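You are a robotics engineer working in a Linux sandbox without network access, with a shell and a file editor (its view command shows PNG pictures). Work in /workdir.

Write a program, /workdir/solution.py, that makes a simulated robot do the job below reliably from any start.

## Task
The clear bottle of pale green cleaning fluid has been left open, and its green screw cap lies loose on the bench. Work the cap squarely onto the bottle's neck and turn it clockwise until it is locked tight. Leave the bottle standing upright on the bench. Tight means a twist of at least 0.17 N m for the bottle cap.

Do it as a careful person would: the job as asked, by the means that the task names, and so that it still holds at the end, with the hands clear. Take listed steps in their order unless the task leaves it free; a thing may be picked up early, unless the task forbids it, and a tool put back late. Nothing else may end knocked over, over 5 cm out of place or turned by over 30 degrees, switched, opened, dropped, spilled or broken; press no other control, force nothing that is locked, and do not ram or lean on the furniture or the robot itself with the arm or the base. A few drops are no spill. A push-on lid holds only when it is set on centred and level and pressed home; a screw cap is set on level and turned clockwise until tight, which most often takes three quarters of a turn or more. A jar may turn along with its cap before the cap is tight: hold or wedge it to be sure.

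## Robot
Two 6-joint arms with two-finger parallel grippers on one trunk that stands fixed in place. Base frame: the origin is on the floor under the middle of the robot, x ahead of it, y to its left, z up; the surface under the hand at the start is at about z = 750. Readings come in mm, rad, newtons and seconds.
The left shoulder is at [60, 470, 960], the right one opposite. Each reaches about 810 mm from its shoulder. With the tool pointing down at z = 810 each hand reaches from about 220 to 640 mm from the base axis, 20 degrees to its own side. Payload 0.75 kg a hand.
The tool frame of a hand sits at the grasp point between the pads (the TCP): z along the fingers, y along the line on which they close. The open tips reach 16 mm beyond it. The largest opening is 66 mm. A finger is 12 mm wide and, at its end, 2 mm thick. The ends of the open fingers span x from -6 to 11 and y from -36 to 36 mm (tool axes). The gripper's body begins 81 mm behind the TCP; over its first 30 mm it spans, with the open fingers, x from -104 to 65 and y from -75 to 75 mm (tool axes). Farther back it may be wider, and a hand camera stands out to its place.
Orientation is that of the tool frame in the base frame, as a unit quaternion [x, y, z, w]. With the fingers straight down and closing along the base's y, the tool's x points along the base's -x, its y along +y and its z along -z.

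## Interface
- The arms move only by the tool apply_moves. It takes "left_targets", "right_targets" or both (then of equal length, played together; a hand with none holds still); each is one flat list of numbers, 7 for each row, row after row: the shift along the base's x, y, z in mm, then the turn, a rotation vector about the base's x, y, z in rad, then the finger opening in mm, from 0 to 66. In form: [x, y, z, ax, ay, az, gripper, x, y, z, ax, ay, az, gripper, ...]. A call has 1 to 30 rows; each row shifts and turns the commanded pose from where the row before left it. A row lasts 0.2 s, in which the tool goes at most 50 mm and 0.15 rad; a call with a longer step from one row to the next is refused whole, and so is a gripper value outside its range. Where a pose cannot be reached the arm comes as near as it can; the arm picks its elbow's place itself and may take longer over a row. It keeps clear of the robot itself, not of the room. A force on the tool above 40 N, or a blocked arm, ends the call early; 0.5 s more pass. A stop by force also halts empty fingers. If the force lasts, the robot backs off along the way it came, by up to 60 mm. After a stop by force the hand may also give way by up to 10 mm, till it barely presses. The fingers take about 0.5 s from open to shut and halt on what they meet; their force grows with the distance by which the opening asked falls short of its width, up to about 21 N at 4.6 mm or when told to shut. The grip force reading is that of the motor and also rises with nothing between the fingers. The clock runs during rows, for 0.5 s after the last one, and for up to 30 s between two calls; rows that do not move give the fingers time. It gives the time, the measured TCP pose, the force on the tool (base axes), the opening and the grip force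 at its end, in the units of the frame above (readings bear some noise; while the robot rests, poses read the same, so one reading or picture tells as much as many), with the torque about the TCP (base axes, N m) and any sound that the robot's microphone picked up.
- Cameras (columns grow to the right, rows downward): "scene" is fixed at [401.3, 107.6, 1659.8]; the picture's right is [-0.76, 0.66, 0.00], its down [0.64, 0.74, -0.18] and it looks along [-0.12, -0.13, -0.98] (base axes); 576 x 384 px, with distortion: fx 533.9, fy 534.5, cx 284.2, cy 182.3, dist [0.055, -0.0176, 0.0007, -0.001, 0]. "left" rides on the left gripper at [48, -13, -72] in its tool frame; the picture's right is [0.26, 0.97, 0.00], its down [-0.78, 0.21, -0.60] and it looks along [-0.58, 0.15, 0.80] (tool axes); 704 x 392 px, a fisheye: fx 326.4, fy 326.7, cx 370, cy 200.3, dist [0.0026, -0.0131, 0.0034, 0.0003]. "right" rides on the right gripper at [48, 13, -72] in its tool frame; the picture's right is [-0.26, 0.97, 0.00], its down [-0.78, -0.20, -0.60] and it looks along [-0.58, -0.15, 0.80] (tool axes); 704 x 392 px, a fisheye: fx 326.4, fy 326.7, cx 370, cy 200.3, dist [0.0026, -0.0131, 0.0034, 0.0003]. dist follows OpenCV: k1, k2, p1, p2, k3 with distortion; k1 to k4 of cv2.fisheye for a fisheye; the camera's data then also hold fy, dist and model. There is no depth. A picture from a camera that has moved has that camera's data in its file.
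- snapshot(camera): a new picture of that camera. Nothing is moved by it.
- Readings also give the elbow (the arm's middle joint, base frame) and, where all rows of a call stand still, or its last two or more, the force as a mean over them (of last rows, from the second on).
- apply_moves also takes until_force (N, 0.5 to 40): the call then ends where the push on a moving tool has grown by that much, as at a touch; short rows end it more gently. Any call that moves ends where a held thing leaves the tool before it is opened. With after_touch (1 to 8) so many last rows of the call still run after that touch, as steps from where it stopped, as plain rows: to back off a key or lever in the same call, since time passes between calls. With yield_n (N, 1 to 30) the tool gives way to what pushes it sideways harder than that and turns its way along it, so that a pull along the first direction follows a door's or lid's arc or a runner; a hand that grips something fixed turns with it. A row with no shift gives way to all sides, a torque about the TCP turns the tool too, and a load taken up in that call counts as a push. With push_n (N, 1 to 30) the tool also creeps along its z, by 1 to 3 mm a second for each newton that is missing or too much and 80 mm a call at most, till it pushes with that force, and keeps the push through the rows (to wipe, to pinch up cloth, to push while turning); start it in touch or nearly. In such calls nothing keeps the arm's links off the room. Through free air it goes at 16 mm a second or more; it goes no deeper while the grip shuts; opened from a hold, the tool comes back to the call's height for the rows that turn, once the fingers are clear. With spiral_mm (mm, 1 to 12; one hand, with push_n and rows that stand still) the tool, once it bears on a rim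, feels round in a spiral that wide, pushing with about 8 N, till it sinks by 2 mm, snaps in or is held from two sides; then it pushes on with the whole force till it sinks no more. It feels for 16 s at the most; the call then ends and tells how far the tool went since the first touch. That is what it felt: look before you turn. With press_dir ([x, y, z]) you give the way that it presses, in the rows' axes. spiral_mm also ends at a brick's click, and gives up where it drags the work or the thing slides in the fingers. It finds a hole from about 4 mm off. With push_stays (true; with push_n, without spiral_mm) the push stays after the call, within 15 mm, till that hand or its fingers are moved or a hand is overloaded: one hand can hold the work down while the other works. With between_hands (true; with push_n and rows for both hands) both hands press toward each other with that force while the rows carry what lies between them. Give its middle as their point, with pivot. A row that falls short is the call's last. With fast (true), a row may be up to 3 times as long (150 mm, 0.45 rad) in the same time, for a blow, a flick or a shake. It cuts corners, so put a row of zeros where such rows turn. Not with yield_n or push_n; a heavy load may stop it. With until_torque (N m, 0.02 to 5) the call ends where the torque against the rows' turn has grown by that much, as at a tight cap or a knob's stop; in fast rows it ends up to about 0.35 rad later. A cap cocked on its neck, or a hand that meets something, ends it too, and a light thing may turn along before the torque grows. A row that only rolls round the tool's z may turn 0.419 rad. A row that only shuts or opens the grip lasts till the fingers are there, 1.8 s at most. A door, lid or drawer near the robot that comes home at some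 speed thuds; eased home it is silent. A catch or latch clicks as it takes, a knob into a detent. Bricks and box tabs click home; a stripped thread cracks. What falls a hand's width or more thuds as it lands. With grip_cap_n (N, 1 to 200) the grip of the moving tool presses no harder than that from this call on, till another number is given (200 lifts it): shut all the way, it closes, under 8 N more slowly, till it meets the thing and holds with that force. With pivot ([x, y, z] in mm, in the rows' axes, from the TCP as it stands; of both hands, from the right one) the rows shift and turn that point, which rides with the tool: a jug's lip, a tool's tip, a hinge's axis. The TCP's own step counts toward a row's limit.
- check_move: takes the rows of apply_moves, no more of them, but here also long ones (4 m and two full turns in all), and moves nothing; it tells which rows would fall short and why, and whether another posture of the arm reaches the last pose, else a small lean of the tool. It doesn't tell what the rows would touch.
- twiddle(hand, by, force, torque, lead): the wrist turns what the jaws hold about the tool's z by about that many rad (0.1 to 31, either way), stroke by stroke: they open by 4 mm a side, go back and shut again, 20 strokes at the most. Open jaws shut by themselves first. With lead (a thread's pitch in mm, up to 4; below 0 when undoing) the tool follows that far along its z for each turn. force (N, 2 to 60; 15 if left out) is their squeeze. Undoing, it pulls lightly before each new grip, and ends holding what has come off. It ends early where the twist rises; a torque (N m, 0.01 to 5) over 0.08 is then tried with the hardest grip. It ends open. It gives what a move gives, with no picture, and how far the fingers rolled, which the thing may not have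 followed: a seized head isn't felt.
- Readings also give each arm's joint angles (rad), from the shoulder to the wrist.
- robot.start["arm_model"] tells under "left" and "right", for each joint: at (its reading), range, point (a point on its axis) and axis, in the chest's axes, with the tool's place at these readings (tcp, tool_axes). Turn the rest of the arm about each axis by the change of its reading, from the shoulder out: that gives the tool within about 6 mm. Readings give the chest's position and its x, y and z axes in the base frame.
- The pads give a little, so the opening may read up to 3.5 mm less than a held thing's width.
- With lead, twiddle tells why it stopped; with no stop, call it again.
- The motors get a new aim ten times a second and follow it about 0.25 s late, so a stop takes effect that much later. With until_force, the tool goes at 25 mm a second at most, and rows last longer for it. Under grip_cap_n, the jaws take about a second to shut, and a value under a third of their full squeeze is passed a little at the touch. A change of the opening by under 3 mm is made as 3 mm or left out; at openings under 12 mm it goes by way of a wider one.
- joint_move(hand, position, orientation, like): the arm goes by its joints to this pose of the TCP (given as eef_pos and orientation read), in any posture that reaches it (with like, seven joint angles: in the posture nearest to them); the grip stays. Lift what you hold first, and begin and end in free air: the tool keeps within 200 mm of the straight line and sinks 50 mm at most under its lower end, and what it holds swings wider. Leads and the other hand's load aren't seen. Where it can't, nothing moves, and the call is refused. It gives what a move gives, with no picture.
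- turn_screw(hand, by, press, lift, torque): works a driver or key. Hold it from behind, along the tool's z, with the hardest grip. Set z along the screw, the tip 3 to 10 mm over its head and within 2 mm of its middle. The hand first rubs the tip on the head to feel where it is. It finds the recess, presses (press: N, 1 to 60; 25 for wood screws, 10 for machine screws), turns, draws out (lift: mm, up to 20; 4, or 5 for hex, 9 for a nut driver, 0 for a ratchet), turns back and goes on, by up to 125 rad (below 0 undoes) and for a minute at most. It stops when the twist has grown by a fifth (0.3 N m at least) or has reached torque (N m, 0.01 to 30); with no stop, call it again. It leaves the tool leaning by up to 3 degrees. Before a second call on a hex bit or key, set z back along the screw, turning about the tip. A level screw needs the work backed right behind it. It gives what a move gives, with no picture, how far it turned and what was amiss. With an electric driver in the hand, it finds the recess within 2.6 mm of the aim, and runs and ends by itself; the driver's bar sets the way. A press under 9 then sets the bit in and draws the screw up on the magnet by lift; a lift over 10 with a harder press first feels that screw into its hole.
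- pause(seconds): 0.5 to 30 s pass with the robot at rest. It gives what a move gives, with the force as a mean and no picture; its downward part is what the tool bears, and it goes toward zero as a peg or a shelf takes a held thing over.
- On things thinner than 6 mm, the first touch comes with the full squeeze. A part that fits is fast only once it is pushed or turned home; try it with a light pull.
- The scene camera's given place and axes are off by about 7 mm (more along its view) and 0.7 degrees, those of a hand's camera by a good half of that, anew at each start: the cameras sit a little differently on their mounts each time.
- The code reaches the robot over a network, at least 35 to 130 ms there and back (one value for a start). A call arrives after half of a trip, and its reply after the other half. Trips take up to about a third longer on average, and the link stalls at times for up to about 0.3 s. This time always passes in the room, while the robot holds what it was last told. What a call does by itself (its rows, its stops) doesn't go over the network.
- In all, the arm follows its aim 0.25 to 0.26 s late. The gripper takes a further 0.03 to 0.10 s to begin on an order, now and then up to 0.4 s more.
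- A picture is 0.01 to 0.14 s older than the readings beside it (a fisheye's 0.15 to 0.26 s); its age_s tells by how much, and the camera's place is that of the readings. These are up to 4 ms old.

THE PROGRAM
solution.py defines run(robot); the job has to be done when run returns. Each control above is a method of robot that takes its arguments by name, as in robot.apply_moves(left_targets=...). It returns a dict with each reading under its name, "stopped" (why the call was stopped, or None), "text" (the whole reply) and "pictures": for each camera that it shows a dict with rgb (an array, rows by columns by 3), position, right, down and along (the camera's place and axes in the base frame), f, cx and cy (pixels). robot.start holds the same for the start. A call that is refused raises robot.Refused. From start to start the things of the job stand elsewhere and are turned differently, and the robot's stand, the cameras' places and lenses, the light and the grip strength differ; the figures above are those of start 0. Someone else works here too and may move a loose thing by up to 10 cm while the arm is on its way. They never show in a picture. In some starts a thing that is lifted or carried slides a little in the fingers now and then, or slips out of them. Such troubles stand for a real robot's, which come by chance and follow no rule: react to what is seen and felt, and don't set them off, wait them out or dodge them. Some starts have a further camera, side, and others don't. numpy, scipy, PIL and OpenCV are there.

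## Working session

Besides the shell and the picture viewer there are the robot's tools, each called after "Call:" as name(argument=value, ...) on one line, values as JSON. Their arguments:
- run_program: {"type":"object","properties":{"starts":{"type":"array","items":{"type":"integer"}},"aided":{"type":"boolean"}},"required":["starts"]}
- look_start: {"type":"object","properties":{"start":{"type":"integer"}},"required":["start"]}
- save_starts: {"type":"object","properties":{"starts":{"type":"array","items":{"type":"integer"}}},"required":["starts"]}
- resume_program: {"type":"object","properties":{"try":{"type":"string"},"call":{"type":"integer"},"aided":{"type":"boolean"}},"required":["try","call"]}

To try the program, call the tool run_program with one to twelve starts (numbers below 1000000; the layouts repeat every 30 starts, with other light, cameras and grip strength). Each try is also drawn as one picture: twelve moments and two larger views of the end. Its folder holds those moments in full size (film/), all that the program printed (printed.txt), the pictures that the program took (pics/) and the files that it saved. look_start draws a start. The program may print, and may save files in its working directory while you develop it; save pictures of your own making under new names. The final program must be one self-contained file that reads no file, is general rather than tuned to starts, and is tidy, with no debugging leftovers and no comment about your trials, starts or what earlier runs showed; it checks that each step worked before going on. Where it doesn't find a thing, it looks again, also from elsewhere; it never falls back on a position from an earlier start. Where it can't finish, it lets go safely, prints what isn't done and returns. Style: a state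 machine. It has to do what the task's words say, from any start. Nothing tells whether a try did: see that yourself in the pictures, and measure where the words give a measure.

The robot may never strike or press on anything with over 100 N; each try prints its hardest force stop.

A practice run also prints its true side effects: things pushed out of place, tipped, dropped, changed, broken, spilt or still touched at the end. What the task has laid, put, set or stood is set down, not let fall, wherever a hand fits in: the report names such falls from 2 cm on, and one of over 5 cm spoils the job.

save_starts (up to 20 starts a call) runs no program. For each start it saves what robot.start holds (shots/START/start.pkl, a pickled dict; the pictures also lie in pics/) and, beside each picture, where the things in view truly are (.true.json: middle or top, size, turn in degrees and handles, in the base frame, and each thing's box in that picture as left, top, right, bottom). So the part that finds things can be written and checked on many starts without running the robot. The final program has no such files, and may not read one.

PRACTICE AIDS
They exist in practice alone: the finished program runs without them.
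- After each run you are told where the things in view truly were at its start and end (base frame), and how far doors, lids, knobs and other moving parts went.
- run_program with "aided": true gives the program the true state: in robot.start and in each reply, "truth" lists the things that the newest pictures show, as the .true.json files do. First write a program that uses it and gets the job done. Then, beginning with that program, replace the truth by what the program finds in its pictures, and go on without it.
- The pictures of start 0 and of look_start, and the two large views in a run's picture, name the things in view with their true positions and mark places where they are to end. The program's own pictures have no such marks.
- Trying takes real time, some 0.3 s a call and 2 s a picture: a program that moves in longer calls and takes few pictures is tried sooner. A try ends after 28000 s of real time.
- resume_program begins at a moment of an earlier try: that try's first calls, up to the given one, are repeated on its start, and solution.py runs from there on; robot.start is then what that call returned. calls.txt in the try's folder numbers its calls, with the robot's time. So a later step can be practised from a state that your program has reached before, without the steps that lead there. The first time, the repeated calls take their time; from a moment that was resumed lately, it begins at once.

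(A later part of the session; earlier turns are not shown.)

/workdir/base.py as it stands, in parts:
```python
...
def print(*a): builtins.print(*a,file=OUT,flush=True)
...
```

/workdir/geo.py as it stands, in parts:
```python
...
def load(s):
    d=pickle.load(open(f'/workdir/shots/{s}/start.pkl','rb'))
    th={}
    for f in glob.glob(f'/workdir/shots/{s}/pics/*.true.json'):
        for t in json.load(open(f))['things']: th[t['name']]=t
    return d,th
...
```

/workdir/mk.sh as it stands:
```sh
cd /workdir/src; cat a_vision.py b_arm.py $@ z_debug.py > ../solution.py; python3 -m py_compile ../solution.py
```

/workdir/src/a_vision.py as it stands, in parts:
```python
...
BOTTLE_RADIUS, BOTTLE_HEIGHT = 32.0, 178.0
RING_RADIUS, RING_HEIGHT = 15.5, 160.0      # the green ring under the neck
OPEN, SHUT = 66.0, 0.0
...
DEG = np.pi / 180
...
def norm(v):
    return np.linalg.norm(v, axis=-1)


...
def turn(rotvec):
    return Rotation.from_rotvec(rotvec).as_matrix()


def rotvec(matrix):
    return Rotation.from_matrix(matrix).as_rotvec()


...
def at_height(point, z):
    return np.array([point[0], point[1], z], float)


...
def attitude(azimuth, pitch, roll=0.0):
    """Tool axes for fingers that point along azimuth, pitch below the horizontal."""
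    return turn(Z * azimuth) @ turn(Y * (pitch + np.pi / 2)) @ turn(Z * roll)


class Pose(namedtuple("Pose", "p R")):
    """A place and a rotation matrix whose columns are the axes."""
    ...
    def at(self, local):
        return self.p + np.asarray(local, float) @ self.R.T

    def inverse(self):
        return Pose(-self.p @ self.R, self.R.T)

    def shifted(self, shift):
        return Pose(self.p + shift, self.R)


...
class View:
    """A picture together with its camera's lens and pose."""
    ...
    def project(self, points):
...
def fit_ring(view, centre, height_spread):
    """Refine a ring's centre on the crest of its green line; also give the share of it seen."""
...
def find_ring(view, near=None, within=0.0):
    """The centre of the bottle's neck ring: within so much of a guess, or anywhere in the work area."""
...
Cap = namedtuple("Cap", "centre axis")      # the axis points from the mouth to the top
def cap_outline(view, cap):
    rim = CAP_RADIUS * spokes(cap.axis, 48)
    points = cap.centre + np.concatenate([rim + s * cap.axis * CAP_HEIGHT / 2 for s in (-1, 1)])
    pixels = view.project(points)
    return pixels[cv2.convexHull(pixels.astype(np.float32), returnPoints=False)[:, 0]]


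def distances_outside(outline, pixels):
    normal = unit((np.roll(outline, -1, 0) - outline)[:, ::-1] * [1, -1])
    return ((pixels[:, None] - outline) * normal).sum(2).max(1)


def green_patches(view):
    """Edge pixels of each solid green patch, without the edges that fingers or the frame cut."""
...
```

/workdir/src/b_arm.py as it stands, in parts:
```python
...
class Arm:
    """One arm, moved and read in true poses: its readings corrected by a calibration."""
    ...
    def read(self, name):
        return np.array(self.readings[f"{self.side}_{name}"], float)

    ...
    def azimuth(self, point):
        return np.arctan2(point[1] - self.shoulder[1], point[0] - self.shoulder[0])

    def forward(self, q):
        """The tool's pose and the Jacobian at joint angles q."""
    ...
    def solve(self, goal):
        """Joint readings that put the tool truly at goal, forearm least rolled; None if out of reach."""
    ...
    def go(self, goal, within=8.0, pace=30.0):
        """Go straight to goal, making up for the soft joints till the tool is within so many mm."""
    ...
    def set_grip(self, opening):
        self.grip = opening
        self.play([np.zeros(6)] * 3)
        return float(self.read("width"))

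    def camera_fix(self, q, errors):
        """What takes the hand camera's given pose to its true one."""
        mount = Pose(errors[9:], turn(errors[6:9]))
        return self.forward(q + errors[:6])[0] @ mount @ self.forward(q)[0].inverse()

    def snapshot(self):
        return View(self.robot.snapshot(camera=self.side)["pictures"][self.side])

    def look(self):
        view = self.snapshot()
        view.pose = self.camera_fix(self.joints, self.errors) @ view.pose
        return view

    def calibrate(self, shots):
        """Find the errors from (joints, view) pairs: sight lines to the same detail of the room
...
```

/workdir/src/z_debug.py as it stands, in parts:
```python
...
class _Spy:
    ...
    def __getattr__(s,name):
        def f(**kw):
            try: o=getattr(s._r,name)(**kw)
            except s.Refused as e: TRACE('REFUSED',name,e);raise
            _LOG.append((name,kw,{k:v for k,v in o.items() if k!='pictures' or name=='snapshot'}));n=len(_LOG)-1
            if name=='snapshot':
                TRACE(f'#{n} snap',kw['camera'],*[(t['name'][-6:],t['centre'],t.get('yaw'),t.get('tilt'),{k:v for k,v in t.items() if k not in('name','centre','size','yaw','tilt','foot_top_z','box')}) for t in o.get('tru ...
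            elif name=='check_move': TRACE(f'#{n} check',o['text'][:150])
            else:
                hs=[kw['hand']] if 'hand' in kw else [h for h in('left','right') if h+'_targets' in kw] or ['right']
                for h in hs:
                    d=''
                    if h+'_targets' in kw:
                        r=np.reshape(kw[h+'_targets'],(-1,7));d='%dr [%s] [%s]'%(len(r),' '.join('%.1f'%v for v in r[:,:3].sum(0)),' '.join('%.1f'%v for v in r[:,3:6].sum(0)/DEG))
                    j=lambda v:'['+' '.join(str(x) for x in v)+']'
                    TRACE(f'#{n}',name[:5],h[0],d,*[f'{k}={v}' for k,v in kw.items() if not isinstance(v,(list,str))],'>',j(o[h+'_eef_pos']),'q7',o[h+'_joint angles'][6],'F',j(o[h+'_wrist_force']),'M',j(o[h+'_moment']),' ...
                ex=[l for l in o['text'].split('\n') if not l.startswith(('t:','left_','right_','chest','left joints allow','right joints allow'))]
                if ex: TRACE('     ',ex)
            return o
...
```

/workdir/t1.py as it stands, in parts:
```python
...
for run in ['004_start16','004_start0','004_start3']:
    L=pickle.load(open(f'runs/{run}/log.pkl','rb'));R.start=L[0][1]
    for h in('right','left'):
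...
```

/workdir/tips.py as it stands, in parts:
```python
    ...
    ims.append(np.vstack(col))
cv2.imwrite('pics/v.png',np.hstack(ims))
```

```bash
cd /workdir; grep -v snap runs/005_start10/out.txt | sed -n '8,12p;20,200p' | cut -c1-210; cat > view.py <<'E'
import sys,pickle,numpy as np,cv2
# view.py run n1,n2,... [x0,y0,x1,y1,scale] [cols]
L=pickle.load(open(sys.argv[1]+'/log.pkl','rb'))
S=[i for i,l in enumerate(L) if l[0]=='snapshot'];print(S)
ims=[]
crop=[float(x) for x in sys.argv[3].split(',')] if len(sys.argv)>3 else [0,0,704,392,1]
cols=int(sys.argv[4]) if len(sys.argv)>4 else 2
for n in map(int,sys.argv[2].split(',')):
    if n<0: n=S[n]
    for c,p in L[n][2]['pictures'].items():
        im=p['rgb'][:,:,::-1].copy();c2=np.zeros((392,704,3),np.uint8);h,w=im.shape[:2]
        if h>392: im=cv2.resize(im,(int(w*392/h),392));h,w=im.shape[:2]
        c2[:h,:w]=im;x0,y0,x1,y1=map(int,crop[:4]);c2=cv2.resize(c2[y0:y1,x0:x1],None,fx=crop[4],fy=crop[4],interpolation=cv2.INTER_CUBIC)
        cv2.putText(c2,str(n),(5,20),0,.7,(0,0,255),2);ims.append(c2)
while len(ims)%cols: ims.append(ims[0]*0)
cv2.imwrite('pics/v.png',np.vstack([np.hstack(ims[i:i+cols]) for i in range(0,len(ims),cols)]))
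E
python3 view.py runs/005_start10 -9,-5,-4,-3,-2,-1
```

```text
fingers [-1.69  1.8  -1.71  0.53 -1.7   1.74 -1.66 -0.7  -1.68  1.85 -1.63 -2.15]
fingers [-0.11  0.47 -0.11  1.04 -0.17  0.5  -0.09  0.04 -0.17  0.39  0.02 -1.25]
cal right [-0.    0.15  0.36 -1.   -0.73 -1.77  0.71 -0.18  0.37] [-5.7  -1.48  6.07] doubt [0.5  0.16 0.1  0.05 0.06 0.18] 1743 0.22
True
#15 apply r 8r [-16.7 -115.7 -2.2] [-1.1 1.8 -46.8] > [326.6 -223.6 976.1] q7 0.73 F [12.4 12.5 3.2] M [-0.15 0.32 -0.02] w 65.9 0. t 23.6 
fingers [ 0.19  0.81  0.38  0.2   0.16 -0.4   0.28 -0.17  0.47 -0.85  0.07 -0.1 ]
cal left [-0.    0.54  0.19 -0.6   0.32 -0.77  0.2  -0.13 -0.19] [-4.09  0.44  0.75] doubt [0.5  0.3  0.16 0.09 0.07 0.2 ] 1075 0.24
True
cap [422.76 -91.29 757.67] 0.73
ring [437.31 109.4  909.98] 0.74 0.86
#28 apply l 6r [5.1 51.1 -52.4] [32.5 5.2 -0.7] > [401.2 144.6 1007.3] q7 -0. F [-10.3 9.9 -5.5] M [-0.35 -0.25 0.0] w 65.9 0.1 t 40.8 
ring [435.1   98.75 904.53] 1. 1.
#30 apply r 7r [64.4 85.7 -114.1] [0.5 -0.4 -32.6] > [388.1 -144.1 867.9] q7 1.35 F [-11.4 -13.9 1.2] M [-0.15 0.29 -0.04] w 65.9 0. t 43.3 
cap [ 424.66 -101.41  748.96] 0.78
#32 apply r 4r [35.4 44.1 -34.8] [0.3 0.9 0.5] > [425.6 -99.1 832.4] q7 1.35 F [-15.2 -16.4 -0.2] M [0.16 -0.31 0.01] w 65.9 0. t 44.9 
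#33 apply r 2r [-2.1 -0.9 0.7] [0.1 0.3 0.3] > [424.2 -98.2 832.5] q7 1.34 F [-7.9 -8.4 1.4] M [0.15 -0.3 0.0] w 65.9 0.1 t 45.9 
#34 apply r 2r [-0.7 -1.8 0.6] [-0.1 -0.1 -0.1] > [423.2 -99.2 831.6] q7 1.34 F [0.3 0.1 0.5] M [0.3 -0.17 -0.03] w 65.9 0.1 t 46.9 
cap [ 422.56 -103.84  751.06] 0.75
#36 apply r 3r [-1.5 -3.2 -36.6] [0.2 -0.3 -0.3] > [422.0 -100.5 803.3] q7 1.34 F [2.3 4.2 5.4] M [-0.21 0.28 -0.02] w 65.9 0.1 t 48.3 
#37 apply r 2r [-0.3 -1.9 -8.3] [-0.6 0.4 -0.2] > [420.5 -103.1 793.2] q7 1.35 F [-4.8 -4.6 4.5] M [0.04 0.11 -0.01] w 65.9 0. t 49.4 
#38 apply r 2r [1.2 0.7 1.8] [0.2 -0.1 0.2] > [420.5 -103.1 792.9] q7 1.35 F [-7.7 -6.5 2.2] M [0.13 -0.05 -0.05] w 65.9 0.1 t 50.4 
#39 apply r 2r [1.2 0.7 2.1] [0.3 -0.1 0.2] > [421.3 -103.1 793.8] q7 1.33 F [-15.1 -15.0 1.9] M [0.16 -0.3 0.03] w 65.9 0.1 t 51.4 
cap [ 422.44 -103.05  753.29] 0.99
#41 apply r 6r [0.4 1.5 -20.5] [0.2 -0.2 -0.5] > [424.1 -100.6 776.3] q7 1.34 F [-2.8 -2.9 5.2] M [-0.18 0.3 0.01] w 65.9 0.1 t 53.4 
#42 apply r 2r [-2.4 -1.0 -3.0] [-0.4 0.4 -0.1] > [423.6 -101.0 774.1] q7 1.34 F [1.1 0.5 3.8] M [0.04 0.05 -0.02] w 65.9 0.1 t 54.5 
#43 apply r 2r [-1.9 -0.6 -0.8] [-0.3 0.3 0.3] > [422.6 -102.0 773.1] q7 1.34 F [4.8 2.8 4.0] M [-0.01 0.03 0.02] w 65.9 0.1 t 55.5 
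#44 apply r 3r [-0.9 0.4 -5.9] [-0.1 0.1 0.2] > [420.4 -102.7 767.7] q7 1.34 F [1.4 1.5 4.4] M [-0.2 0.22 -0.05] w 65.9 0.1 t 56.7 
#45 apply r 2r [1.3 1.1 -0.5] [0.2 -0.4 0.1] > [420.6 -102.8 766.8] q7 1.34 F [-0.9 -2.7 7.5] M [0.0 0.25 -0.14] w 65.9 0.2 t 57.7 
#46 apply r 2r [1.1 1.2 0.4] [0.3 -0.3 0.0] > [421.3 -102.0 766.6] q7 1.34 F [3.4 2.8 10.7] M [-0.57 0.68 0.02] w 65.9 0.6 t 58.8 
#48 apply r 3r [0.0 0.0 0.0] [0.0 0.0 0.0] > [421.3 -102.2 766.7] q7 1.33 F [-12.5 -13.5 7.7] M [0.23 -0.08 -0.02] w 32.4 33.3 t 60.3 
#50 apply r 4r [-0.1 -0.0 20.0] [0.0 0.0 0.0] > [417.1 -106.6 767.4] q7 1.34 F [1.0 -0.3 -5.1] M [0.26 -0.18 0.0] w 32.4 33.2 t 61.9 
#51 apply r 4r [4.1 4.4 19.3] [1.3 -1.3 0.2] > [419.6 -103.5 779.3] q7 1.34 F [0.5 -1.7 -8.9] M [0.29 -0.14 -0.04] w 32.4 33.2 t 63.3 
#52 apply r 6r [-50.9 -114.2 23.1] [0.6 -0.6 -0.5] > [371.4 -210.8 814.4] q7 1.23 F [11.9 10.8 -5.0] M [-0.26 0.22 0.0] w 32.4 32.7 t 65.2 
#53 apply r 2r [-2.7 -6.9 -12.0] [-0.6 0.5 -0.4] > [368.9 -217.3 807.0] q7 1.23 F [10.8 8.8 -3.9] M [-0.15 0.24 0.0] w 32.4 32.8 t 66.2 
#55 joint l  > [384.6 151.0 991.2] q7 0. F [10.7 -9.0 -3.3] M [0.32 0.27 -0.05] w 65.9 0.1 t 68.8 
#56 apply l 7r [7.5 -7.1 -156.9] [-1.3 -1.9 -0.1] > [386.5 146.9 844.1] q7 0.01 F [-6.5 4.0 9.9] M [0.34 0.37 0.08] w 65.9 0. t 70.8 
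#57 apply l 2r [5.6 -3.0 -9.8] [0.7 0.6 0.3] > [393.2 144.7 836.3] q7 0.01 F [-7.0 7.2 5.7] M [-0.28 -0.33 -0.08] w 65.9 0. t 71.8 
#58 apply l 2r [-1.1 -0.8 -2.0] [0.3 0.6 -0.1] > [393.1 144.2 834.0] q7 0.01 F [-4.9 6.4 5.8] M [-0.3 -0.33 -0.12] w 65.9 0. t 72.8 
[389.89 144.79 827.7 ]
ring [433.84 100.05 908.14] 0.84 0.79
([-2.90519285936344e-07, 0.0025722502314152774, 0.006237882272570834, -0.017518449346698342, -0.012716167026047092, -0.03087972404770579, 0.012336599543862719, -0.0031962337023149776, 0.0065315029875823525, -5.
cpu 6.82
[2, 4, 6, 8, 10, 12, 14, 17, 19, 21, 23, 25, 27, 29, 31, 35, 40, 47, 49, 54, 59, 60]
```

View /workdir/pics/v.png

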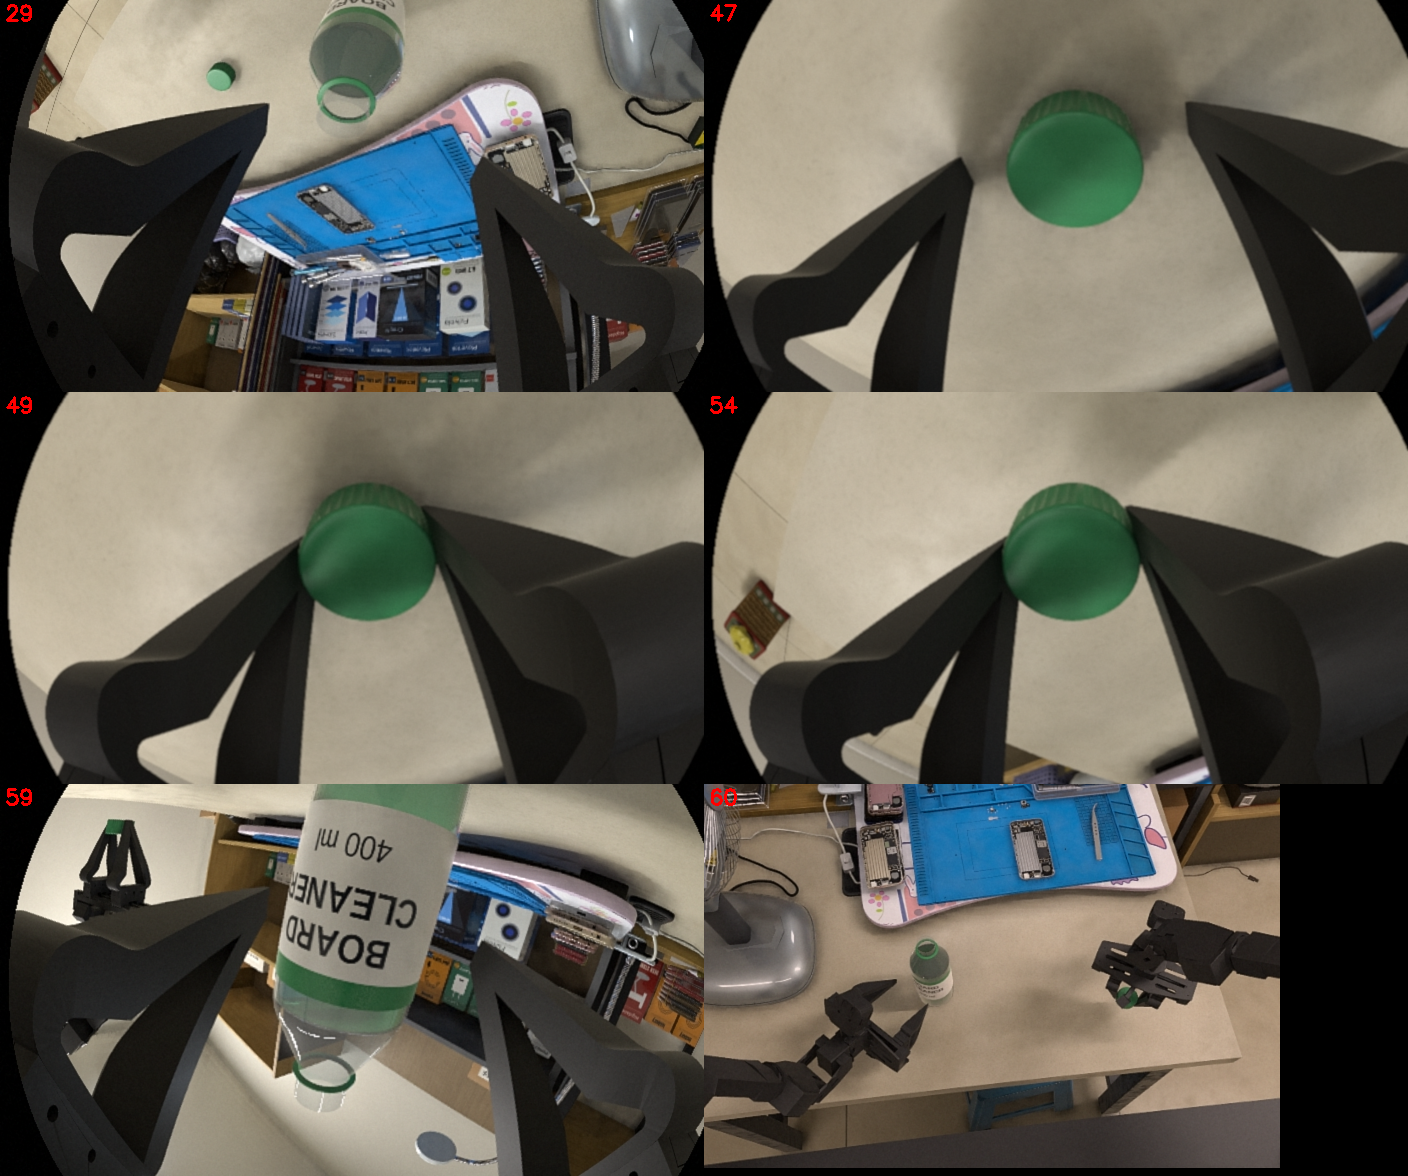

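```bash
cd /workdir; cat > lib.py <<'E'
import pickle,sys,time,os
LAST=[];VERB=[0]
def TRACE(*a):
    LAST.append(a)
    if VERB[0]: print(*[np.round(x,2) if not isinstance(x,str) else x for x in a])
exec(open('/workdir/src/a_vision.py').read()+open('/workdir/src/b_arm.py').read())
np.set_printoptions(suppress=True,linewidth=250,precision=2)
class Run:
    def __init__(s,run,ncal={'right':7,'left':6},errors=None):
        s.L=L=pickle.load(open(f'/workdir/runs/{run}/log.pkl','rb'));s.start=L[0][2];s.rd=[];r={}
        for l in L: r={**r,**l[2]};s.rd.append(r)
        s.arm={h:Arm(s,h,dict(s.start)) for h in('right','left')}
        f=f'/workdir/runs/{errors or run}/err.pkl'
        if os.path.exists(f): E=pickle.load(open(f,'rb'))
        else:
            for h,a in s.arm.items(): a.calibrate([(s.q(n,h),View(L[n][2]['pictures'][h])) for n in s.snaps(h)[:ncal[h]]])
            E={h:a.errors for h,a in s.arm.items()};pickle.dump(E,open(f,'wb'))
        for h in E: s.arm[h].errors=E[h]
    def snaps(s,h): return [i for i,l in enumerate(s.L) if l[0]=='snapshot' and l[1]['camera']==h]
    def q(s,n,h): return np.array(s.rd[n][h+'_joint angles'])[Arm.JOINTS]
    def pose(s,n,h): s.arm[h].readings=s.rd[n];return s.arm[h].pose
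    def view(s,n):
        h=s.L[n][1]['camera'];v=View(s.L[n][2]['pictures'][h])
        if h in s.arm: v.pose=s.arm[h].camera_fix(s.q(n,h),s.arm[h].errors)@v.pose
        return v
    def truth(s,n,name):
        for t in s.rd[n].get('truth',[]):
            if name in t['name']: return t
E
cat > t3.py <<'E'
import lib
from lib import *
r=Run('005_start10')
E=[]
for n in r.snaps('right'):
    if n>47: break
    v=r.view(n);u=v.project(np.array([420,-100,758.]))
    for m,a,e in green_patches(v):
        if norm(m-u)<25: E.append((n,v,e))
def res(x):
    lib.CAP_RADIUS,lib.CAP_HEIGHT=x[3:5]
    return np.concatenate([distances_outside(cap_outline(v,Cap(x[:3],Z)),e)-x[5] for n,v,e in E])
f=least_squares(res,[420,-100,758,17,16,0],loss='soft_l1',f_scale=.5);print([n for n,_,_ in E],f.x,f.fun.std())
ims=[]
for n,v,e in E[-4:]:
    u=v.project(f.x[:3]).astype(int)-80;K=3
    im=cv2.copyMakeBorder(v.rgb[:,:,::-1],80,80,80,80,0)[u[1]+80:u[1]+240,u[0]+80:u[0]+240];im=cv2.resize(im,None,fx=K,fy=K,interpolation=cv2.INTER_CUBIC)
    for p in (e-u+.5)*K: cv2.circle(im,(int(p[0]),int(p[1])),0,(0,0,255),-1)
    ims.append(im)
for h in('left','right'):
  for R in(15.0,15.5):
    lib.RING_RADIUS=R
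    print(h,R,[(n,)+tuple(np.round(np.r_[c,s],1).tolist()) for n in r.snaps(h) for c,s in [fit_ring(r.view(n),np.array([435,99,907.]),100)] if s>.7])
v=r.view(29);u=v.project(np.array([435,99,906.])).astype(int)-40
row=[cv2.resize(v.rgb[u[1]:u[1]+80,u[0]:u[0]+80,::-1],None,fx=6,fy=6,interpolation=cv2.INTER_CUBIC)]
from geo import load
for s in(0,3,4):
    d,th=load(s);v=View(d['pictures']['scene']);u=v.project(at_height(th['cleaning fluid bottle']['centre'],910)).astype(int)-30
    row.append(cv2.resize(v.rgb[u[1]:u[1]+60,u[0]:u[0]+60,::-1],None,fx=8,fy=8,interpolation=cv2.INTER_NEAREST))
cv2.imwrite('pics/v.png',cv2.resize(np.vstack([np.hstack(ims),np.hstack(row)]),None,fx=.8,fy=.8,interpolation=cv2.INTER_AREA))
E
python3 t3.py
```

```text
[2, 4, 6, 8, 10, 12, 14, 31, 35, 40, 47] [ 421.61 -102.19  756.64   16.72   13.67   -0.2 ] 0.6661499400936792
left 15.0 [(17, 432.5, 100.8, 908.2, 1.0), (21, 437.8, 98.7, 903.9, 0.9), (23, 432.5, 101.2, 909.1, 1.0), (29, 432.2, 101.5, 909.4, 1.0), (59, 430.2, 103.1, 904.8, 0.8)]
left 15.5 [(17, 437.2, 99.8, 902.8, 1.0), (21, 444.5, 95.7, 898.0, 0.9), (23, 435.3, 99.3, 904.3, 1.0), (29, 435.1, 98.8, 904.6, 1.0), (59, 433.8, 100.1, 908.1, 0.8)]
right 15.0 [(14, 437.3, 96.8, 909.9, 0.8)]
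right 15.5 [(14, 441.6, 104.6, 905.3, 0.8)]
```

View /workdir/pics/v.png

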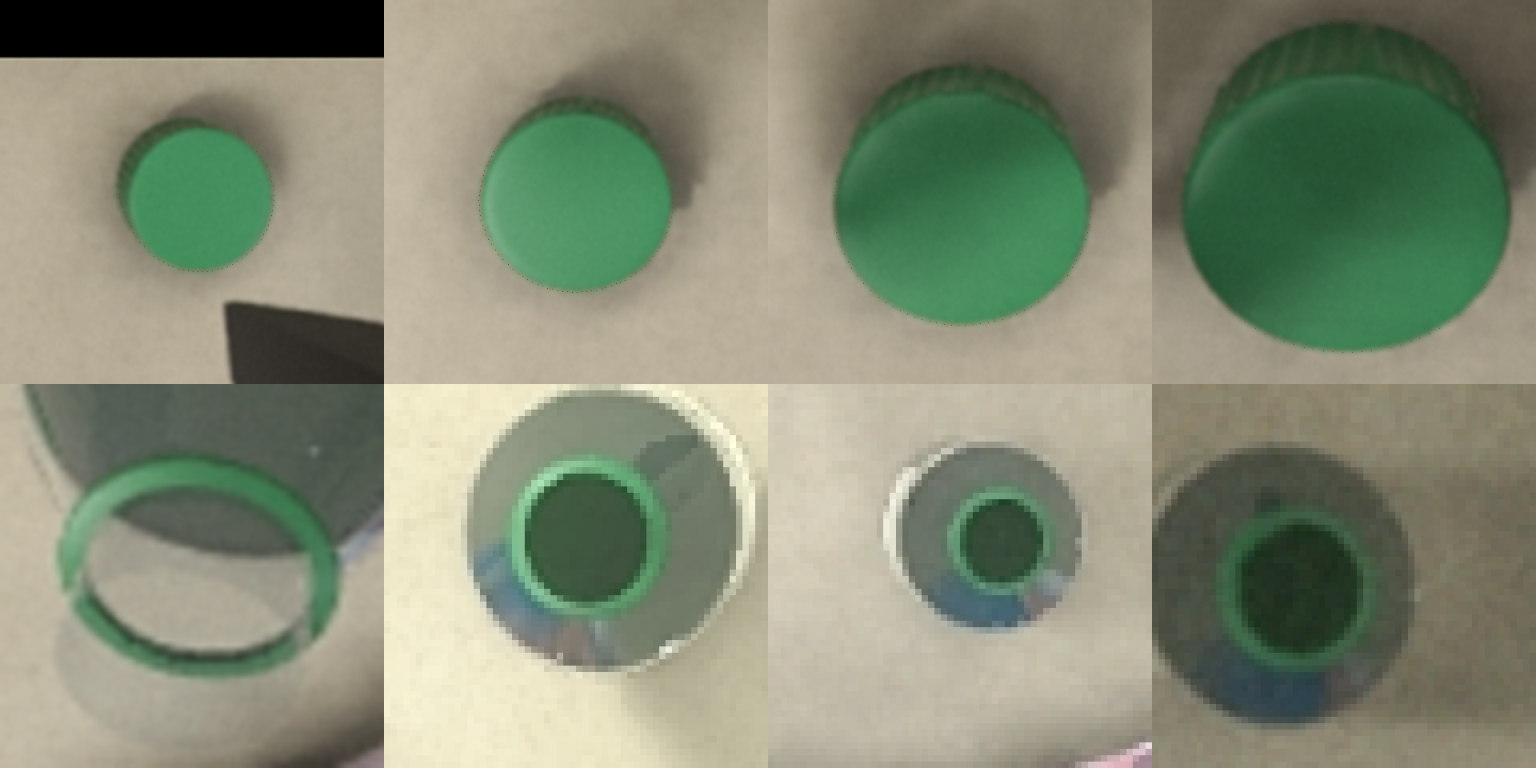

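```bash
cd /workdir; python3 - <<'E'
import pickle
r,l,ring,r2=pickle.load(open('runs/005_start10/state.pkl','rb'))
open('src/s10.py','w').write(f'''
def setup(robot):
    readings=dict(robot.start)
    robot.start.setdefault('arm_model',{pickle.load(open('runs/005_start10/log.pkl','rb'))[0][2]['arm_model']!r})
    right,left=Arm(robot,'right',readings),Arm(robot,'left',readings)
    right.errors=np.array({r.tolist()});left.errors=np.array({l.tolist()})
    for a in(right,left): a.grip=SHUT if a.read('grasp_force')>8 else OPEN
    return right,left
''')
E
sed -i 's/RING_RADIUS, RING_HEIGHT = 15.5, 160.0/RING_RADIUS, RING_HEIGHT = 15.25, 158.0/' src/a_vision.py
cat > src/e3.py <<'E'
def run(robot):
    TRACE(list(robot.start))
    right,left=setup(robot)
    ring=find_ring(left.look(),np.array([434,100,907.]),10)
    az=left.azimuth(ring);out=np.array([np.cos(az),np.sin(az),0]);R=attitude(az,17*DEG)
    for back in(35,20,8,2):
        left.go(Pose(at_height(ring,828)-out*back,R),2,5);TRACE((left.pose.p-ring)@turn(Z*az));left.look()
    left.set_grip(SHUT);find_ring(left.look(),ring,10)
    p=left.pose
    left.go(p.shifted(Z*14),4,5);left.look()
    W=np.array([375,-70,p.p[2]+14]);
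    for s in(.33,.66,1):
        P=(1-s)*(p.p+Z*14)+s*W
        left.go(Pose(P,turn(Z*(left.azimuth(P)-az))@p.R),8,15);TRACE(left.pose.p);left.look()
    G=Pose(W-Z*15,turn(Z*(left.azimuth(P)-az))@p.R)
    left.go(G,2,4);TRACE(left.pose.p)
    ring=find_ring(left.look(),(left.pose@p.inverse()).at(ring),10)
    R=attitude(right.azimuth(ring),90*DEG,-20*DEG)
    right.go(Pose(at_height(right.pose.p,985),R))
    right.go(Pose(at_height(ring,985),R),3)
    ring=find_ring(right.look(),ring,20)
    right.go(Pose(at_height(ring,960),R),2,10)
    ring=find_ring(right.look(),ring,10)
    left.look();robot.snapshot(camera='side')
E
sh mk.sh s10.py e3.py
```

```text
(no output)
```

Call:
resume_program(try="005_start10", call=58, aided=true)

```text
start 10: the program crashed; ended at 101 s after 30 calls; force stops 0; side effects: fluid bottle is still touched; fluid bottle/cap is still touched; picture: runs/006_start10/film.png
truly, at the start (base frame, mm): cleaning fluid bottle middle [435.0, 100.0, 839.0], turned -113.0 degrees; bottle cap middle [420.0, -100.0, 758.0], turned -90.0 degrees; fan rotor middle [547.0, 360.0, 1156.0], turned to -0.2 degrees (shut 0.0, open 360.0); tilting fan head middle [547.0, 389.0, 1157.0], turned to -0.0 degrees (shut 0.0, open 30.0); speaker module middle [642.0, -127.0, 789.0], turned -88.0 degrees; opened phone middle [692.0, -106.0, 789.0], turned -88.0 degrees; table fan middle [551.0, 424.0, 935.0], turned -90.0 degrees
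truly, at the end (base frame, mm): cleaning fluid bottle middle [379.0, -74.0, 839.0], turned -128.0 degrees; bottle cap middle [367.0, -217.0, 801.0], turned -90.0 degrees; speaker module middle [642.0, -127.0, 789.0], turned -88.0 degrees; opened phone middle [692.0, -106.0, 789.0], turned -88.0 degrees; logic board middle [702.0, -114.0, 788.0], turned -88.0 degrees; curved tweezers middle [719.0, -239.0, 787.0], turned -5.0 degrees; tweezer arm middle [709.0, -236.0, 792.0], turned to 3.2 degrees (shut 0.0, open 3.0); speaker module middle [649.0, 156.0, 800.0], turned -85.0 degrees; speaker module middle [662.0, 151.0, 793.0], turned -81.0 degrees; rear camera middle [753.0, -124.0, 789.0], turned -88.0 degrees; repair mat middle [750.0, -100.0, 786.0], turned -88.0 degrees; lap desk middle [767.0, -72.0, 766.0], turned -90.0 degrees; connector plate middle [775.0, -42.0, 786.0], turned -87.0 degrees; right folding leg middle [768.0, -187.0, 760.0], turned to 0.1 degrees (shut 0.0, open 102.0); logic board middle [707.0, 173.0, 799.0], turned -85.0 degrees; opened phone middle [697.0, 180.0, 800.0], turned -85.0 degrees
truly, parts that move: fan rotor turns from 0 (shut) to 360 (open) degrees: -0.2 at the start, -0.2 to -0.2 on the way, -0.2 at the end; tilting fan head turns from 0 (shut) to 30 (open) degrees: -0 at the start, -0 to -0 on the way, -0 at the end; tweezer arm turns from 0 (shut) to 3 (open) degrees: 3.2 at the start, 3.2 to 3.2 on the way, 3.2 at the end; lamp switch turns from -12 (shut) to 12 (open) degrees: 12 at the start, 12 to 12 on the way, 12 at the end; left folding leg turns from 0 (shut) to 102 (open) degrees: 0.1 at the start, 0.1 to 0.1 on the way, 0.1 at the end; right folding leg turns from 0 (shut) to 102 (open) degrees: 0.1 at the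 start, 0.1 to 0.1 on the way, 0.1 at the end
Traceback (most recent call last):
  File "solution.py", line 547, in run
    try: _run(_Spy(robot))
         ~~~~^^^^^^^^^^^^^
  File "solution.py", line 507, in run
    R=attitude(right.azimuth(ring),90*DEG,-20*DEG)
               ~~~~~~~~~~~~~^^^^^^
  File "solution.py", line 323, in azimuth
    return np.arctan2(point[1] - self.shoulder[1], point[0] - self.shoulder[0])
                      ~~~~~^^^
TypeError: 'NoneType' object is not subscriptable
```

```bash
cd /workdir; sed -i "s/,{k:v for k,v in t.items() if k not in('name','centre','size','yaw','tilt','foot_top_z','box')})/,*[(k,v) for k,v in t.items() if k not in('name','centre','size','yaw','tilt','foot_top_z','box')])/" src/z_debug.py; tail -n +2 runs/006_start10/out.txt | head -48| cut -c1-170;  python3 view.py runs/006_start10 -6,-1
```

```text
#1 snap left ('bottle', [435.0, 100.0, 839.0], -113.0, 0, {}) ('le cap', [366.0, -217.0, 799.0], -90.0, 2, {})
ring [431.77 101.48 906.1 ] 0.84 0.82
#2 apply l 7r [16.8 -18.8 0.4] [-0.1 0.0 -0.1] > [409.6 124.5 834.6] q7 0.01 F [-7.9 6.6 7.3] M [-0.26 -0.31 0.05] w 65.9 0.1 t 75.1 
[-34.62  -1.01 -78.1 ]
#3 snap left ('bottle', [435.0, 100.0, 839.0], -113.0, 0, {}) ('le cap', [366.0, -217.0, 799.0], -90.0, 2, {})
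#4 apply l 4r [11.1 -9.6 0.2] [-0.2 0.2 0.2] > [421.1 115.3 834.1] q7 0.01 F [-6.2 8.4 5.9] M [-0.27 -0.32 -0.13] w 65.9 0. t 76.6 
[-19.98   0.58 -78.78]
#5 snap left ('bottle', [435.0, 100.0, 839.0], -113.0, 0, {}) ('le cap', [366.0, -217.0, 799.0], -90.0, 2, {})
#6 apply l 4r [8.0 -8.8 0.8] [-0.2 -0.2 -0.1] > [429.2 107.2 835.8] q7 0.02 F [-7.8 6.4 7.0] M [-0.28 -0.34 0.03] w 65.9 0.1 t 78.2 
[ -8.49   0.57 -77.22]
#7 snap left ('bottle', [435.0, 100.0, 839.0], -113.0, 0, {}) ('le cap', [366.0, -217.0, 799.0], -90.0, 2, {})
#8 apply l 3r [4.2 -5.0 -0.8] [0.2 -0.1 -0.3] > [433.1 101.8 834.2] q7 0.02 F [-7.3 8.7 7.1] M [-0.35 -0.31 0.04] w 65.9 0.1 t 79.5 
[ -1.93  -0.53 -78.9 ]
#9 snap left ('bottle', [435.0, 100.0, 839.0], -113.0, 0, {}) ('le cap', [366.0, -217.0, 799.0], -90.0, 2, {})
#10 apply l 3r [0.0 0.0 0.0] [0.0 0.0 0.0] > [433.7 101.6 834.1] q7 0.02 F [-6.2 8.2 5.5] M [-0.25 -0.14 -0.1] w 61.9 32.7 t 81.1 
#11 snap left ('bottle', [435.0, 99.0, 839.0], -113.0, 0, {}) ('le cap', [366.0, -217.0, 800.0], -90.0, 2, {})
ring [432.09 100.75 905.52] 0.14 0.17
#12 apply l 4r [-0.1 0.1 14.0] [-0.0 0.0 -0.0] > [433.5 101.5 834.4] q7 0.02 F [5.2 -6.1 -12.8] M [-0.44 -0.4 0.11] w 61.6 32.8 t 82.7 
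#13 apply l 4r [0.1 0.2 13.7] [-1.0 -0.8 0.3] > [431.9 103.5 838.0] q7 0.02 F [8.7 -6.3 -17.3] M [-0.35 -0.33 -0.04] w 61.6 33.1 t 84.1 
#14 apply l 4r [1.7 -1.8 10.1] [-1.1 -1.0 0.3] > [433.3 102.3 846.6] q7 0.01 F [8.0 -5.7 -16.3] M [0.12 0.14 -0.06] w 61.6 33.2 t 85.5 
#15 snap left ('bottle', [434.0, 100.0, 851.0], -113.0, 1, {}) ('le cap', [366.0, -217.0, 800.0], -90.0, 2, {})
#16 apply l 6r [-18.3 -57.8 1.9] [-0.3 -0.4 -5.8] > [416.4 45.2 866.1] q7 0.01 F [-8.0 10.8 3.2] M [-0.38 -0.28 0.05] w 61.6 32.5 t 87.5 
#17 apply l 3r [-1.4 -0.7 -17.6] [1.7 1.6 -0.1] > [414.3 44.8 849.1] q7 0.02 F [-7.9 10.7 3.4] M [-0.34 -0.26 -0.01] w 61.6 32.7 t 88.7 
[411.57  45.72 841.74]
#18 snap left ('bottle', [415.0, 43.0, 853.0], -119.0, 1, {}) ('le cap', [366.0, -217.0, 800.0], -90.0, 2, {})
#19 apply l 6r [-17.9 -57.4 -0.2] [-0.1 0.1 -5.0] > [396.5 -13.3 847.6] q7 0.02 F [-7.6 11.8 3.4] M [-0.3 -0.29 -0.03] w 61.6 33.4 t 90.6 
[393.98 -12.08 839.82]
#20 snap left ('bottle', [398.0, -15.0, 851.0], -124.0, 1, {}) ('le cap', [367.0, -217.0, 800.0], -90.0, 2, {})
#21 apply l 6r [-19.3 -58.1 1.7] [-0.1 -0.4 -4.5] > [376.6 -71.6 846.8] q7 0.01 F [-7.4 12.9 2.6] M [-0.33 -0.29 -0.04] w 61.6 33. t 92.6 
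[374.34 -70.15 838.57]
#22 snap left ('bottle', [378.0, -73.0, 849.0], -128.0, 1, {}) ('le cap', [367.0, -217.0, 800.0], -90.0, 2, {})
#23 apply l 5r [0.8 0.1 -12.5] [-0.5 -0.1 -0.1] > [377.0 -73.1 836.7] q7 0.01 F [-5.7 8.5 7.7] M [0.54 0.36 0.08] w 61.6 32.9 t 94.3 
#24 apply l 2r [0.4 1.6 -2.4] [0.3 0.3 0.2] > [377.2 -73.2 836.7] q7 0.02 F [-4.7 5.1 6.3] M [0.58 0.41 0.05] w 61.6 33.1 t 95.3 
#25 apply l 2r [0.2 1.7 -2.4] [0.5 0.2 0.4] > [377.6 -72.9 836.9] q7 0.02 F [-0.9 1.4 2.2] M [-0.35 -0.16 -0.01] w 61.6 33.1 t 96.3 
#26 apply l 2r [-0.2 1.4 -2.6] [0.6 0.1 -0.0] > [377.7 -72.8 836.8] q7 0.01 F [0.5 -1.7 1.8] M [-0.39 -0.14 -0.03] w 61.6 33.1 t 97.4 
#27 apply l 2r [-0.3 1.3 -2.5] [0.6 0.0 -0.3] > [377.6 -72.9 836.8] q7 0.01 F [2.1 -6.6 1.1] M [-0.49 -0.05 0.15] w 61.6 32.9 t 98.4 
#28 apply l 2r [-0.2 1.4 -2.5] [0.4 0.1 -0.3] > [377.1 -73.1 836.8] q7 0.02 F [2.5 -7.5 1.9] M [-0.29 -0.04 0.05] w 61.6 32.4 t 99.4 
#29 apply l 2r [0.3 1.6 -2.5] [0.3 0.3 0.5] > [377.8 -72.5 836.7] q7 0.02 F [4.2 -8.9 2.8] M [-0.22 0.06 -0.02] w 61.6 32.4 t 100.4 
[375.44 -71.01 828.48]
#30 snap left ('bottle', [379.0, -74.0, 839.0], -128.0, 1, {}) ('le cap', [367.0, -217.0, 801.0], -90.0, 2, {})
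ring [375.9  -70.63 906.78] 0.13 0.17
Traceback (most recent call last):
  File "solution.py", line 547, in run
    try: _run(_Spy(robot))
         ~~~~^^^^^^^^^^^^^
  File "solution.py", line 507, in run
    R=attitude(right.azimuth(ring),90*DEG,-20*DEG)
               ~~~~~~~~~~~~~^^^^^^
[1, 3, 5, 7, 9, 11, 15, 18, 20, 22, 30]
```

View /workdir/pics/v.png

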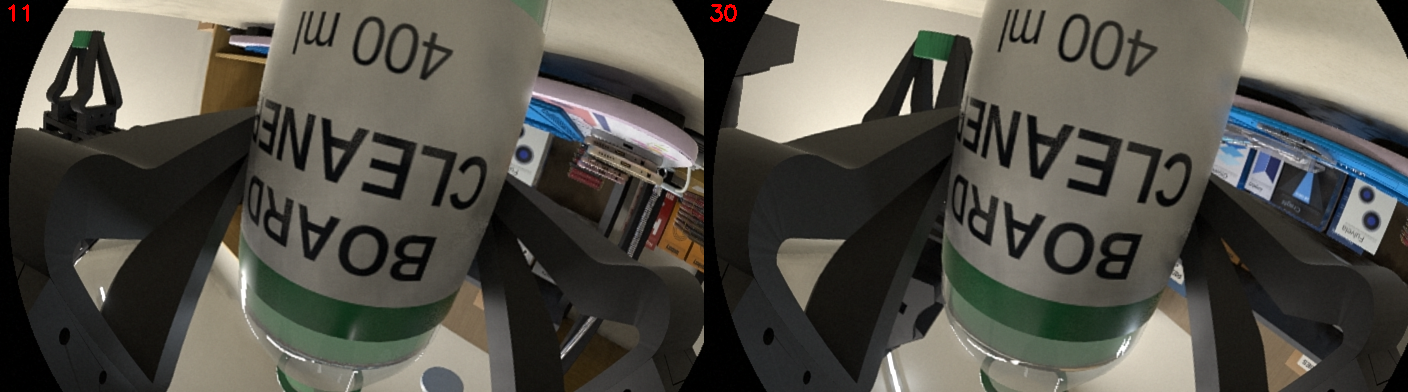

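```bash
cd /workdir; cat > lag3.py <<'E'
from lib import *
def ikn(a,pose,q):
    for _ in range(8):
        P,Jm=a.forward(q);q=q+np.linalg.solve(Jm.T@Jm+np.eye(6),Jm.T@np.append(pose.p-P.p,rotvec(pose.R@P.R.T)*200))
    return q
def table(r,h,n0=0,n1=999):
    a=r.arm[h];f=lambda v,k=1e3:' '.join('%4.0f'%(x*k) for x in v);lag=np.zeros(6)
    for n,l in enumerate(r.L):
        if l[0]=='apply_moves' and h+'_targets' in l[1] and n0<=n<=n1:
            a.readings=r.rd[n-1];P0=a.read_pose;q0=ikn(a,P0,a.joints);a.readings=r.rd[n];q=ikn(a,a.read_pose,a.joints)
            rows=np.reshape(l[1][h+'_targets'],(-1,7)).sum(0)
            C=a.forward(q0+lag)[0];qc=ikn(a,Pose(C.p+rows[:3],turn(rows[3:6])@C.R),q);dc=qc-q0-lag;lag=qc-q
            Jm=a.forward(q)[1];tau=np.r_[Jm[:3,:3].T@a.read('wrist_force')/1000,Jm[3:,3:].T@a.read('moment')/200]
            print('%3d'%n,'dcmd',f(dc),'| dq',f(q-q0),'| lag',f(lag),'| -tau',f(-tau,100))
if __name__=='__main__':
    table(Run('005_start10'),'right',15)
    table(Run('006_start10',errors='005_start10'),'left',0,25)
E
python3 lag3.py
```

```text
 15 dcmd -168 -297  419    5  -96  646 | dq -152 -269  407   -5  -90  649 | lag  -15  -28   12   10   -6   -3 | -tau  -28   88  582  -11  -34   -2
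 30 dcmd   48  446 -250   -3 -216  614 | dq   40  424 -241   -4 -208  616 | lag   -7   -5    3   10  -14   -5 | -tau   84 -109 -559  -11  -31   -4
 32 dcmd    8  235 -294   15   66   -6 | dq    7  242 -306    9   68    0 | lag   -7  -12   15   16  -16  -11 | -tau   36 -296 -705   10   33    1
 33 dcmd   -1   -7   10    6   -0   -7 | dq    0    0   -1    9    3   -9 | lag   -8  -19   25   14  -19   -9 | -tau   12  -74 -322   10   32    1
 34 dcmd   -1   -7   10   -3   -3    2 | dq    0    1    2   -1    4   -2 | lag   -9  -27   34   12  -26   -5 | -tau    7   30   23  -10   33   -2
 36 dcmd   -2   43   54   -1 -103    2 | dq   -0   26   55    2  -98   -0 | lag  -10  -10   33   10  -30   -3 | -tau  -67  351  300   -5  -35   -3
 37 dcmd   -1   17   -2   -3   -3    4 | dq    0   18    3   -5   -5    8 | lag  -11  -10   28   11  -29   -8 | -tau  -10  121 -108  -10   -5   -1
 38 dcmd   -1   -1   -4    2    2   -5 | dq    0    2   -2   -1    2    1 | lag  -13  -13   26   14  -29  -14 | -tau  -48  -55 -285   -7   13   -5
 39 dcmd   -2   -3   -2    3   -0   -6 | dq   -2   -0   -3    3    3  -14 | lag  -12  -16   27   14  -32   -6 | -tau  -12 -256 -674   10   33    3
 41 dcmd    2   38    4    0  -47    9 | dq    0   34   -0   -1  -48    6 | lag  -11  -12   31   15  -30   -3 | -tau    2  196   -5   -7  -34    0
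 42 dcmd    2    4    3    1    2    3 | dq   -0    4    1    1   -2    6 | lag   -9  -11   33   15  -26   -5 | -tau   22  218  138   -7   -1   -2
 43 dcmd    2    0    2   -0    4   -2 | dq    0    0    3   -0    1    0 | lag   -7  -11   32   15  -23   -8 | -tau   75  307  292   -0   -3    2
 44 dcmd    2   12   -1    0   -9   -3 | dq    2   10    1    2   -1   -1 | lag   -6   -9   30   13  -31   -9 | -tau   -3  266  185   -4  -30   -5
 45 dcmd    0    2   -2   -2   -8   -1 | dq    0    1    1   -2   -3   -1 | lag   -6   -9   28   13  -35  -10 | -tau   64  337  101  -22  -18  -14
 46 dcmd    0    0   -2    0   -4   -1 | dq    0    1   -1    0   -4   -4 | lag   -6   -9   26   14  -35   -6 | -tau   24  637  429   -6  -88    1
 48 dcmd    0   -0    0    0   -0    0 | dq   -0   -1    1   -0   -0   -3 | lag   -6   -9   26   14  -35   -3 | -tau   28   41 -455  -10   22   -2
 50 dcmd    0  -38   -3   -0   40    1 | dq   -0    0   -2    0   34    2 | lag   -6  -46   25   13  -29   -4 | -tau   47 -250 -110   -5   31    1
 51 dcmd    0  -35   -5   -0    8   -2 | dq    2  -23    0   -2    2    1 | lag   -7  -58   20   15  -23   -7 | -tau   79 -472 -259  -11   30   -3
 52 dcmd -114 -367  580   13 -224 -119 | dq -103 -378  572    5 -220 -108 | lag  -17  -47   28   23  -27  -19 | -tau  -28   31  521    5  -33   -0
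 53 dcmd   -8   16   25   -3  -28    0 | dq   -9   -1   35    2  -38   -2 | lag  -16  -31   18   18  -18  -17 | -tau    1   58  475   -2  -28   -1
  2 dcmd    4   23  -92    2   69    0 | dq    5   23  -94    0   70   -3 | lag   -1   -0    1    2   -1    3 | -tau  -42  230 -150   -4   40    2
  4 dcmd   -1   15  -55    2   39    3 | dq   -2   15  -56    4   47    3 | lag   -1    1    2    1   -9    3 | -tau   83  169 -181   13   42    6
  6 dcmd    1   15  -45   -2   24    0 | dq    1   12  -42    3   24    3 | lag   -1    3   -0   -4   -8    0 | -tau  -47  237 -130   -1   44    3
  8 dcmd   -0   10  -26   -5   17   -3 | dq    0   15  -27   -6    8   -1 | lag   -1   -2    1   -2    0   -1 | -tau   56  230 -165   -5   47   -4
 10 dcmd   -0    0    0   -0   -0    0 | dq    1    1   -2    7    1    2 | lag   -3   -3    3   -9   -0   -3 | -tau   78  160 -175    6   27   -5
 12 dcmd   -0  -46   11   -0   35    0 | dq   -2  -13   -1   -7   35   -1 | lag   -1  -36   15   -2   -1   -2 | -tau  -36 -571 -119  -11   59   -7
 13 dcmd    2  -33   11    7    1    0 | dq   -1  -17   12   -3    9    3 | lag    2  -51   13    8   -9   -5 | -tau   84 -774 -169    3   48   -1
 14 dcmd    3  -15   -2   10   -9   -3 | dq    5  -16    0   16   -1   -4 | lag    1  -50   11    1  -17   -3 | -tau   81 -744 -183    5  -18    1
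 16 dcmd   94   47 -119   -8   64    2 | dq   92   11 -106   -9   46   -0 | lag    3  -14   -3    2    1   -1 | -tau   45   51 -308   -6   47   -4
 17 dcmd    3   32  -12    2   20    2 | dq    4   29   -9    3   21    0 | lag    2  -11   -5    0    0    1 | -tau   43   41 -313    0   43   -2
 19 dcmd   84   60 -148   -2   87    2 | dq   85   61 -151   -5   94    9 | lag    1  -12   -2    3   -6   -6 | -tau   30   42 -312    6   41    7
 21 dcmd   78   72 -174    3   97   -8 | dq   81   74 -176   11  106  -16 | lag   -2  -14   -1   -5  -15    3 | -tau    8   -5 -334    8   43    9
 23 dcmd   -2   36   -9   -7  -36    8 | dq   -2   35  -12  -13  -38   10 | lag   -2  -13    3    1  -13    0 | -tau  -40  358  -11   -9  -65   -6
 24 dcmd   -1    1    3    5    2   -2 | dq   -2    1   -1   -8   -3    7 | lag   -1  -13    7   14   -7   -9 | -tau  -93  313   38   -8  -71   -7
 25 dcmd    1   -0    4   13    6  -10 | dq    2   -1    0   14   -0   -6 | lag   -2  -12   10   14   -1  -13 | -tau   -4  118   34   -1   38   -4
```

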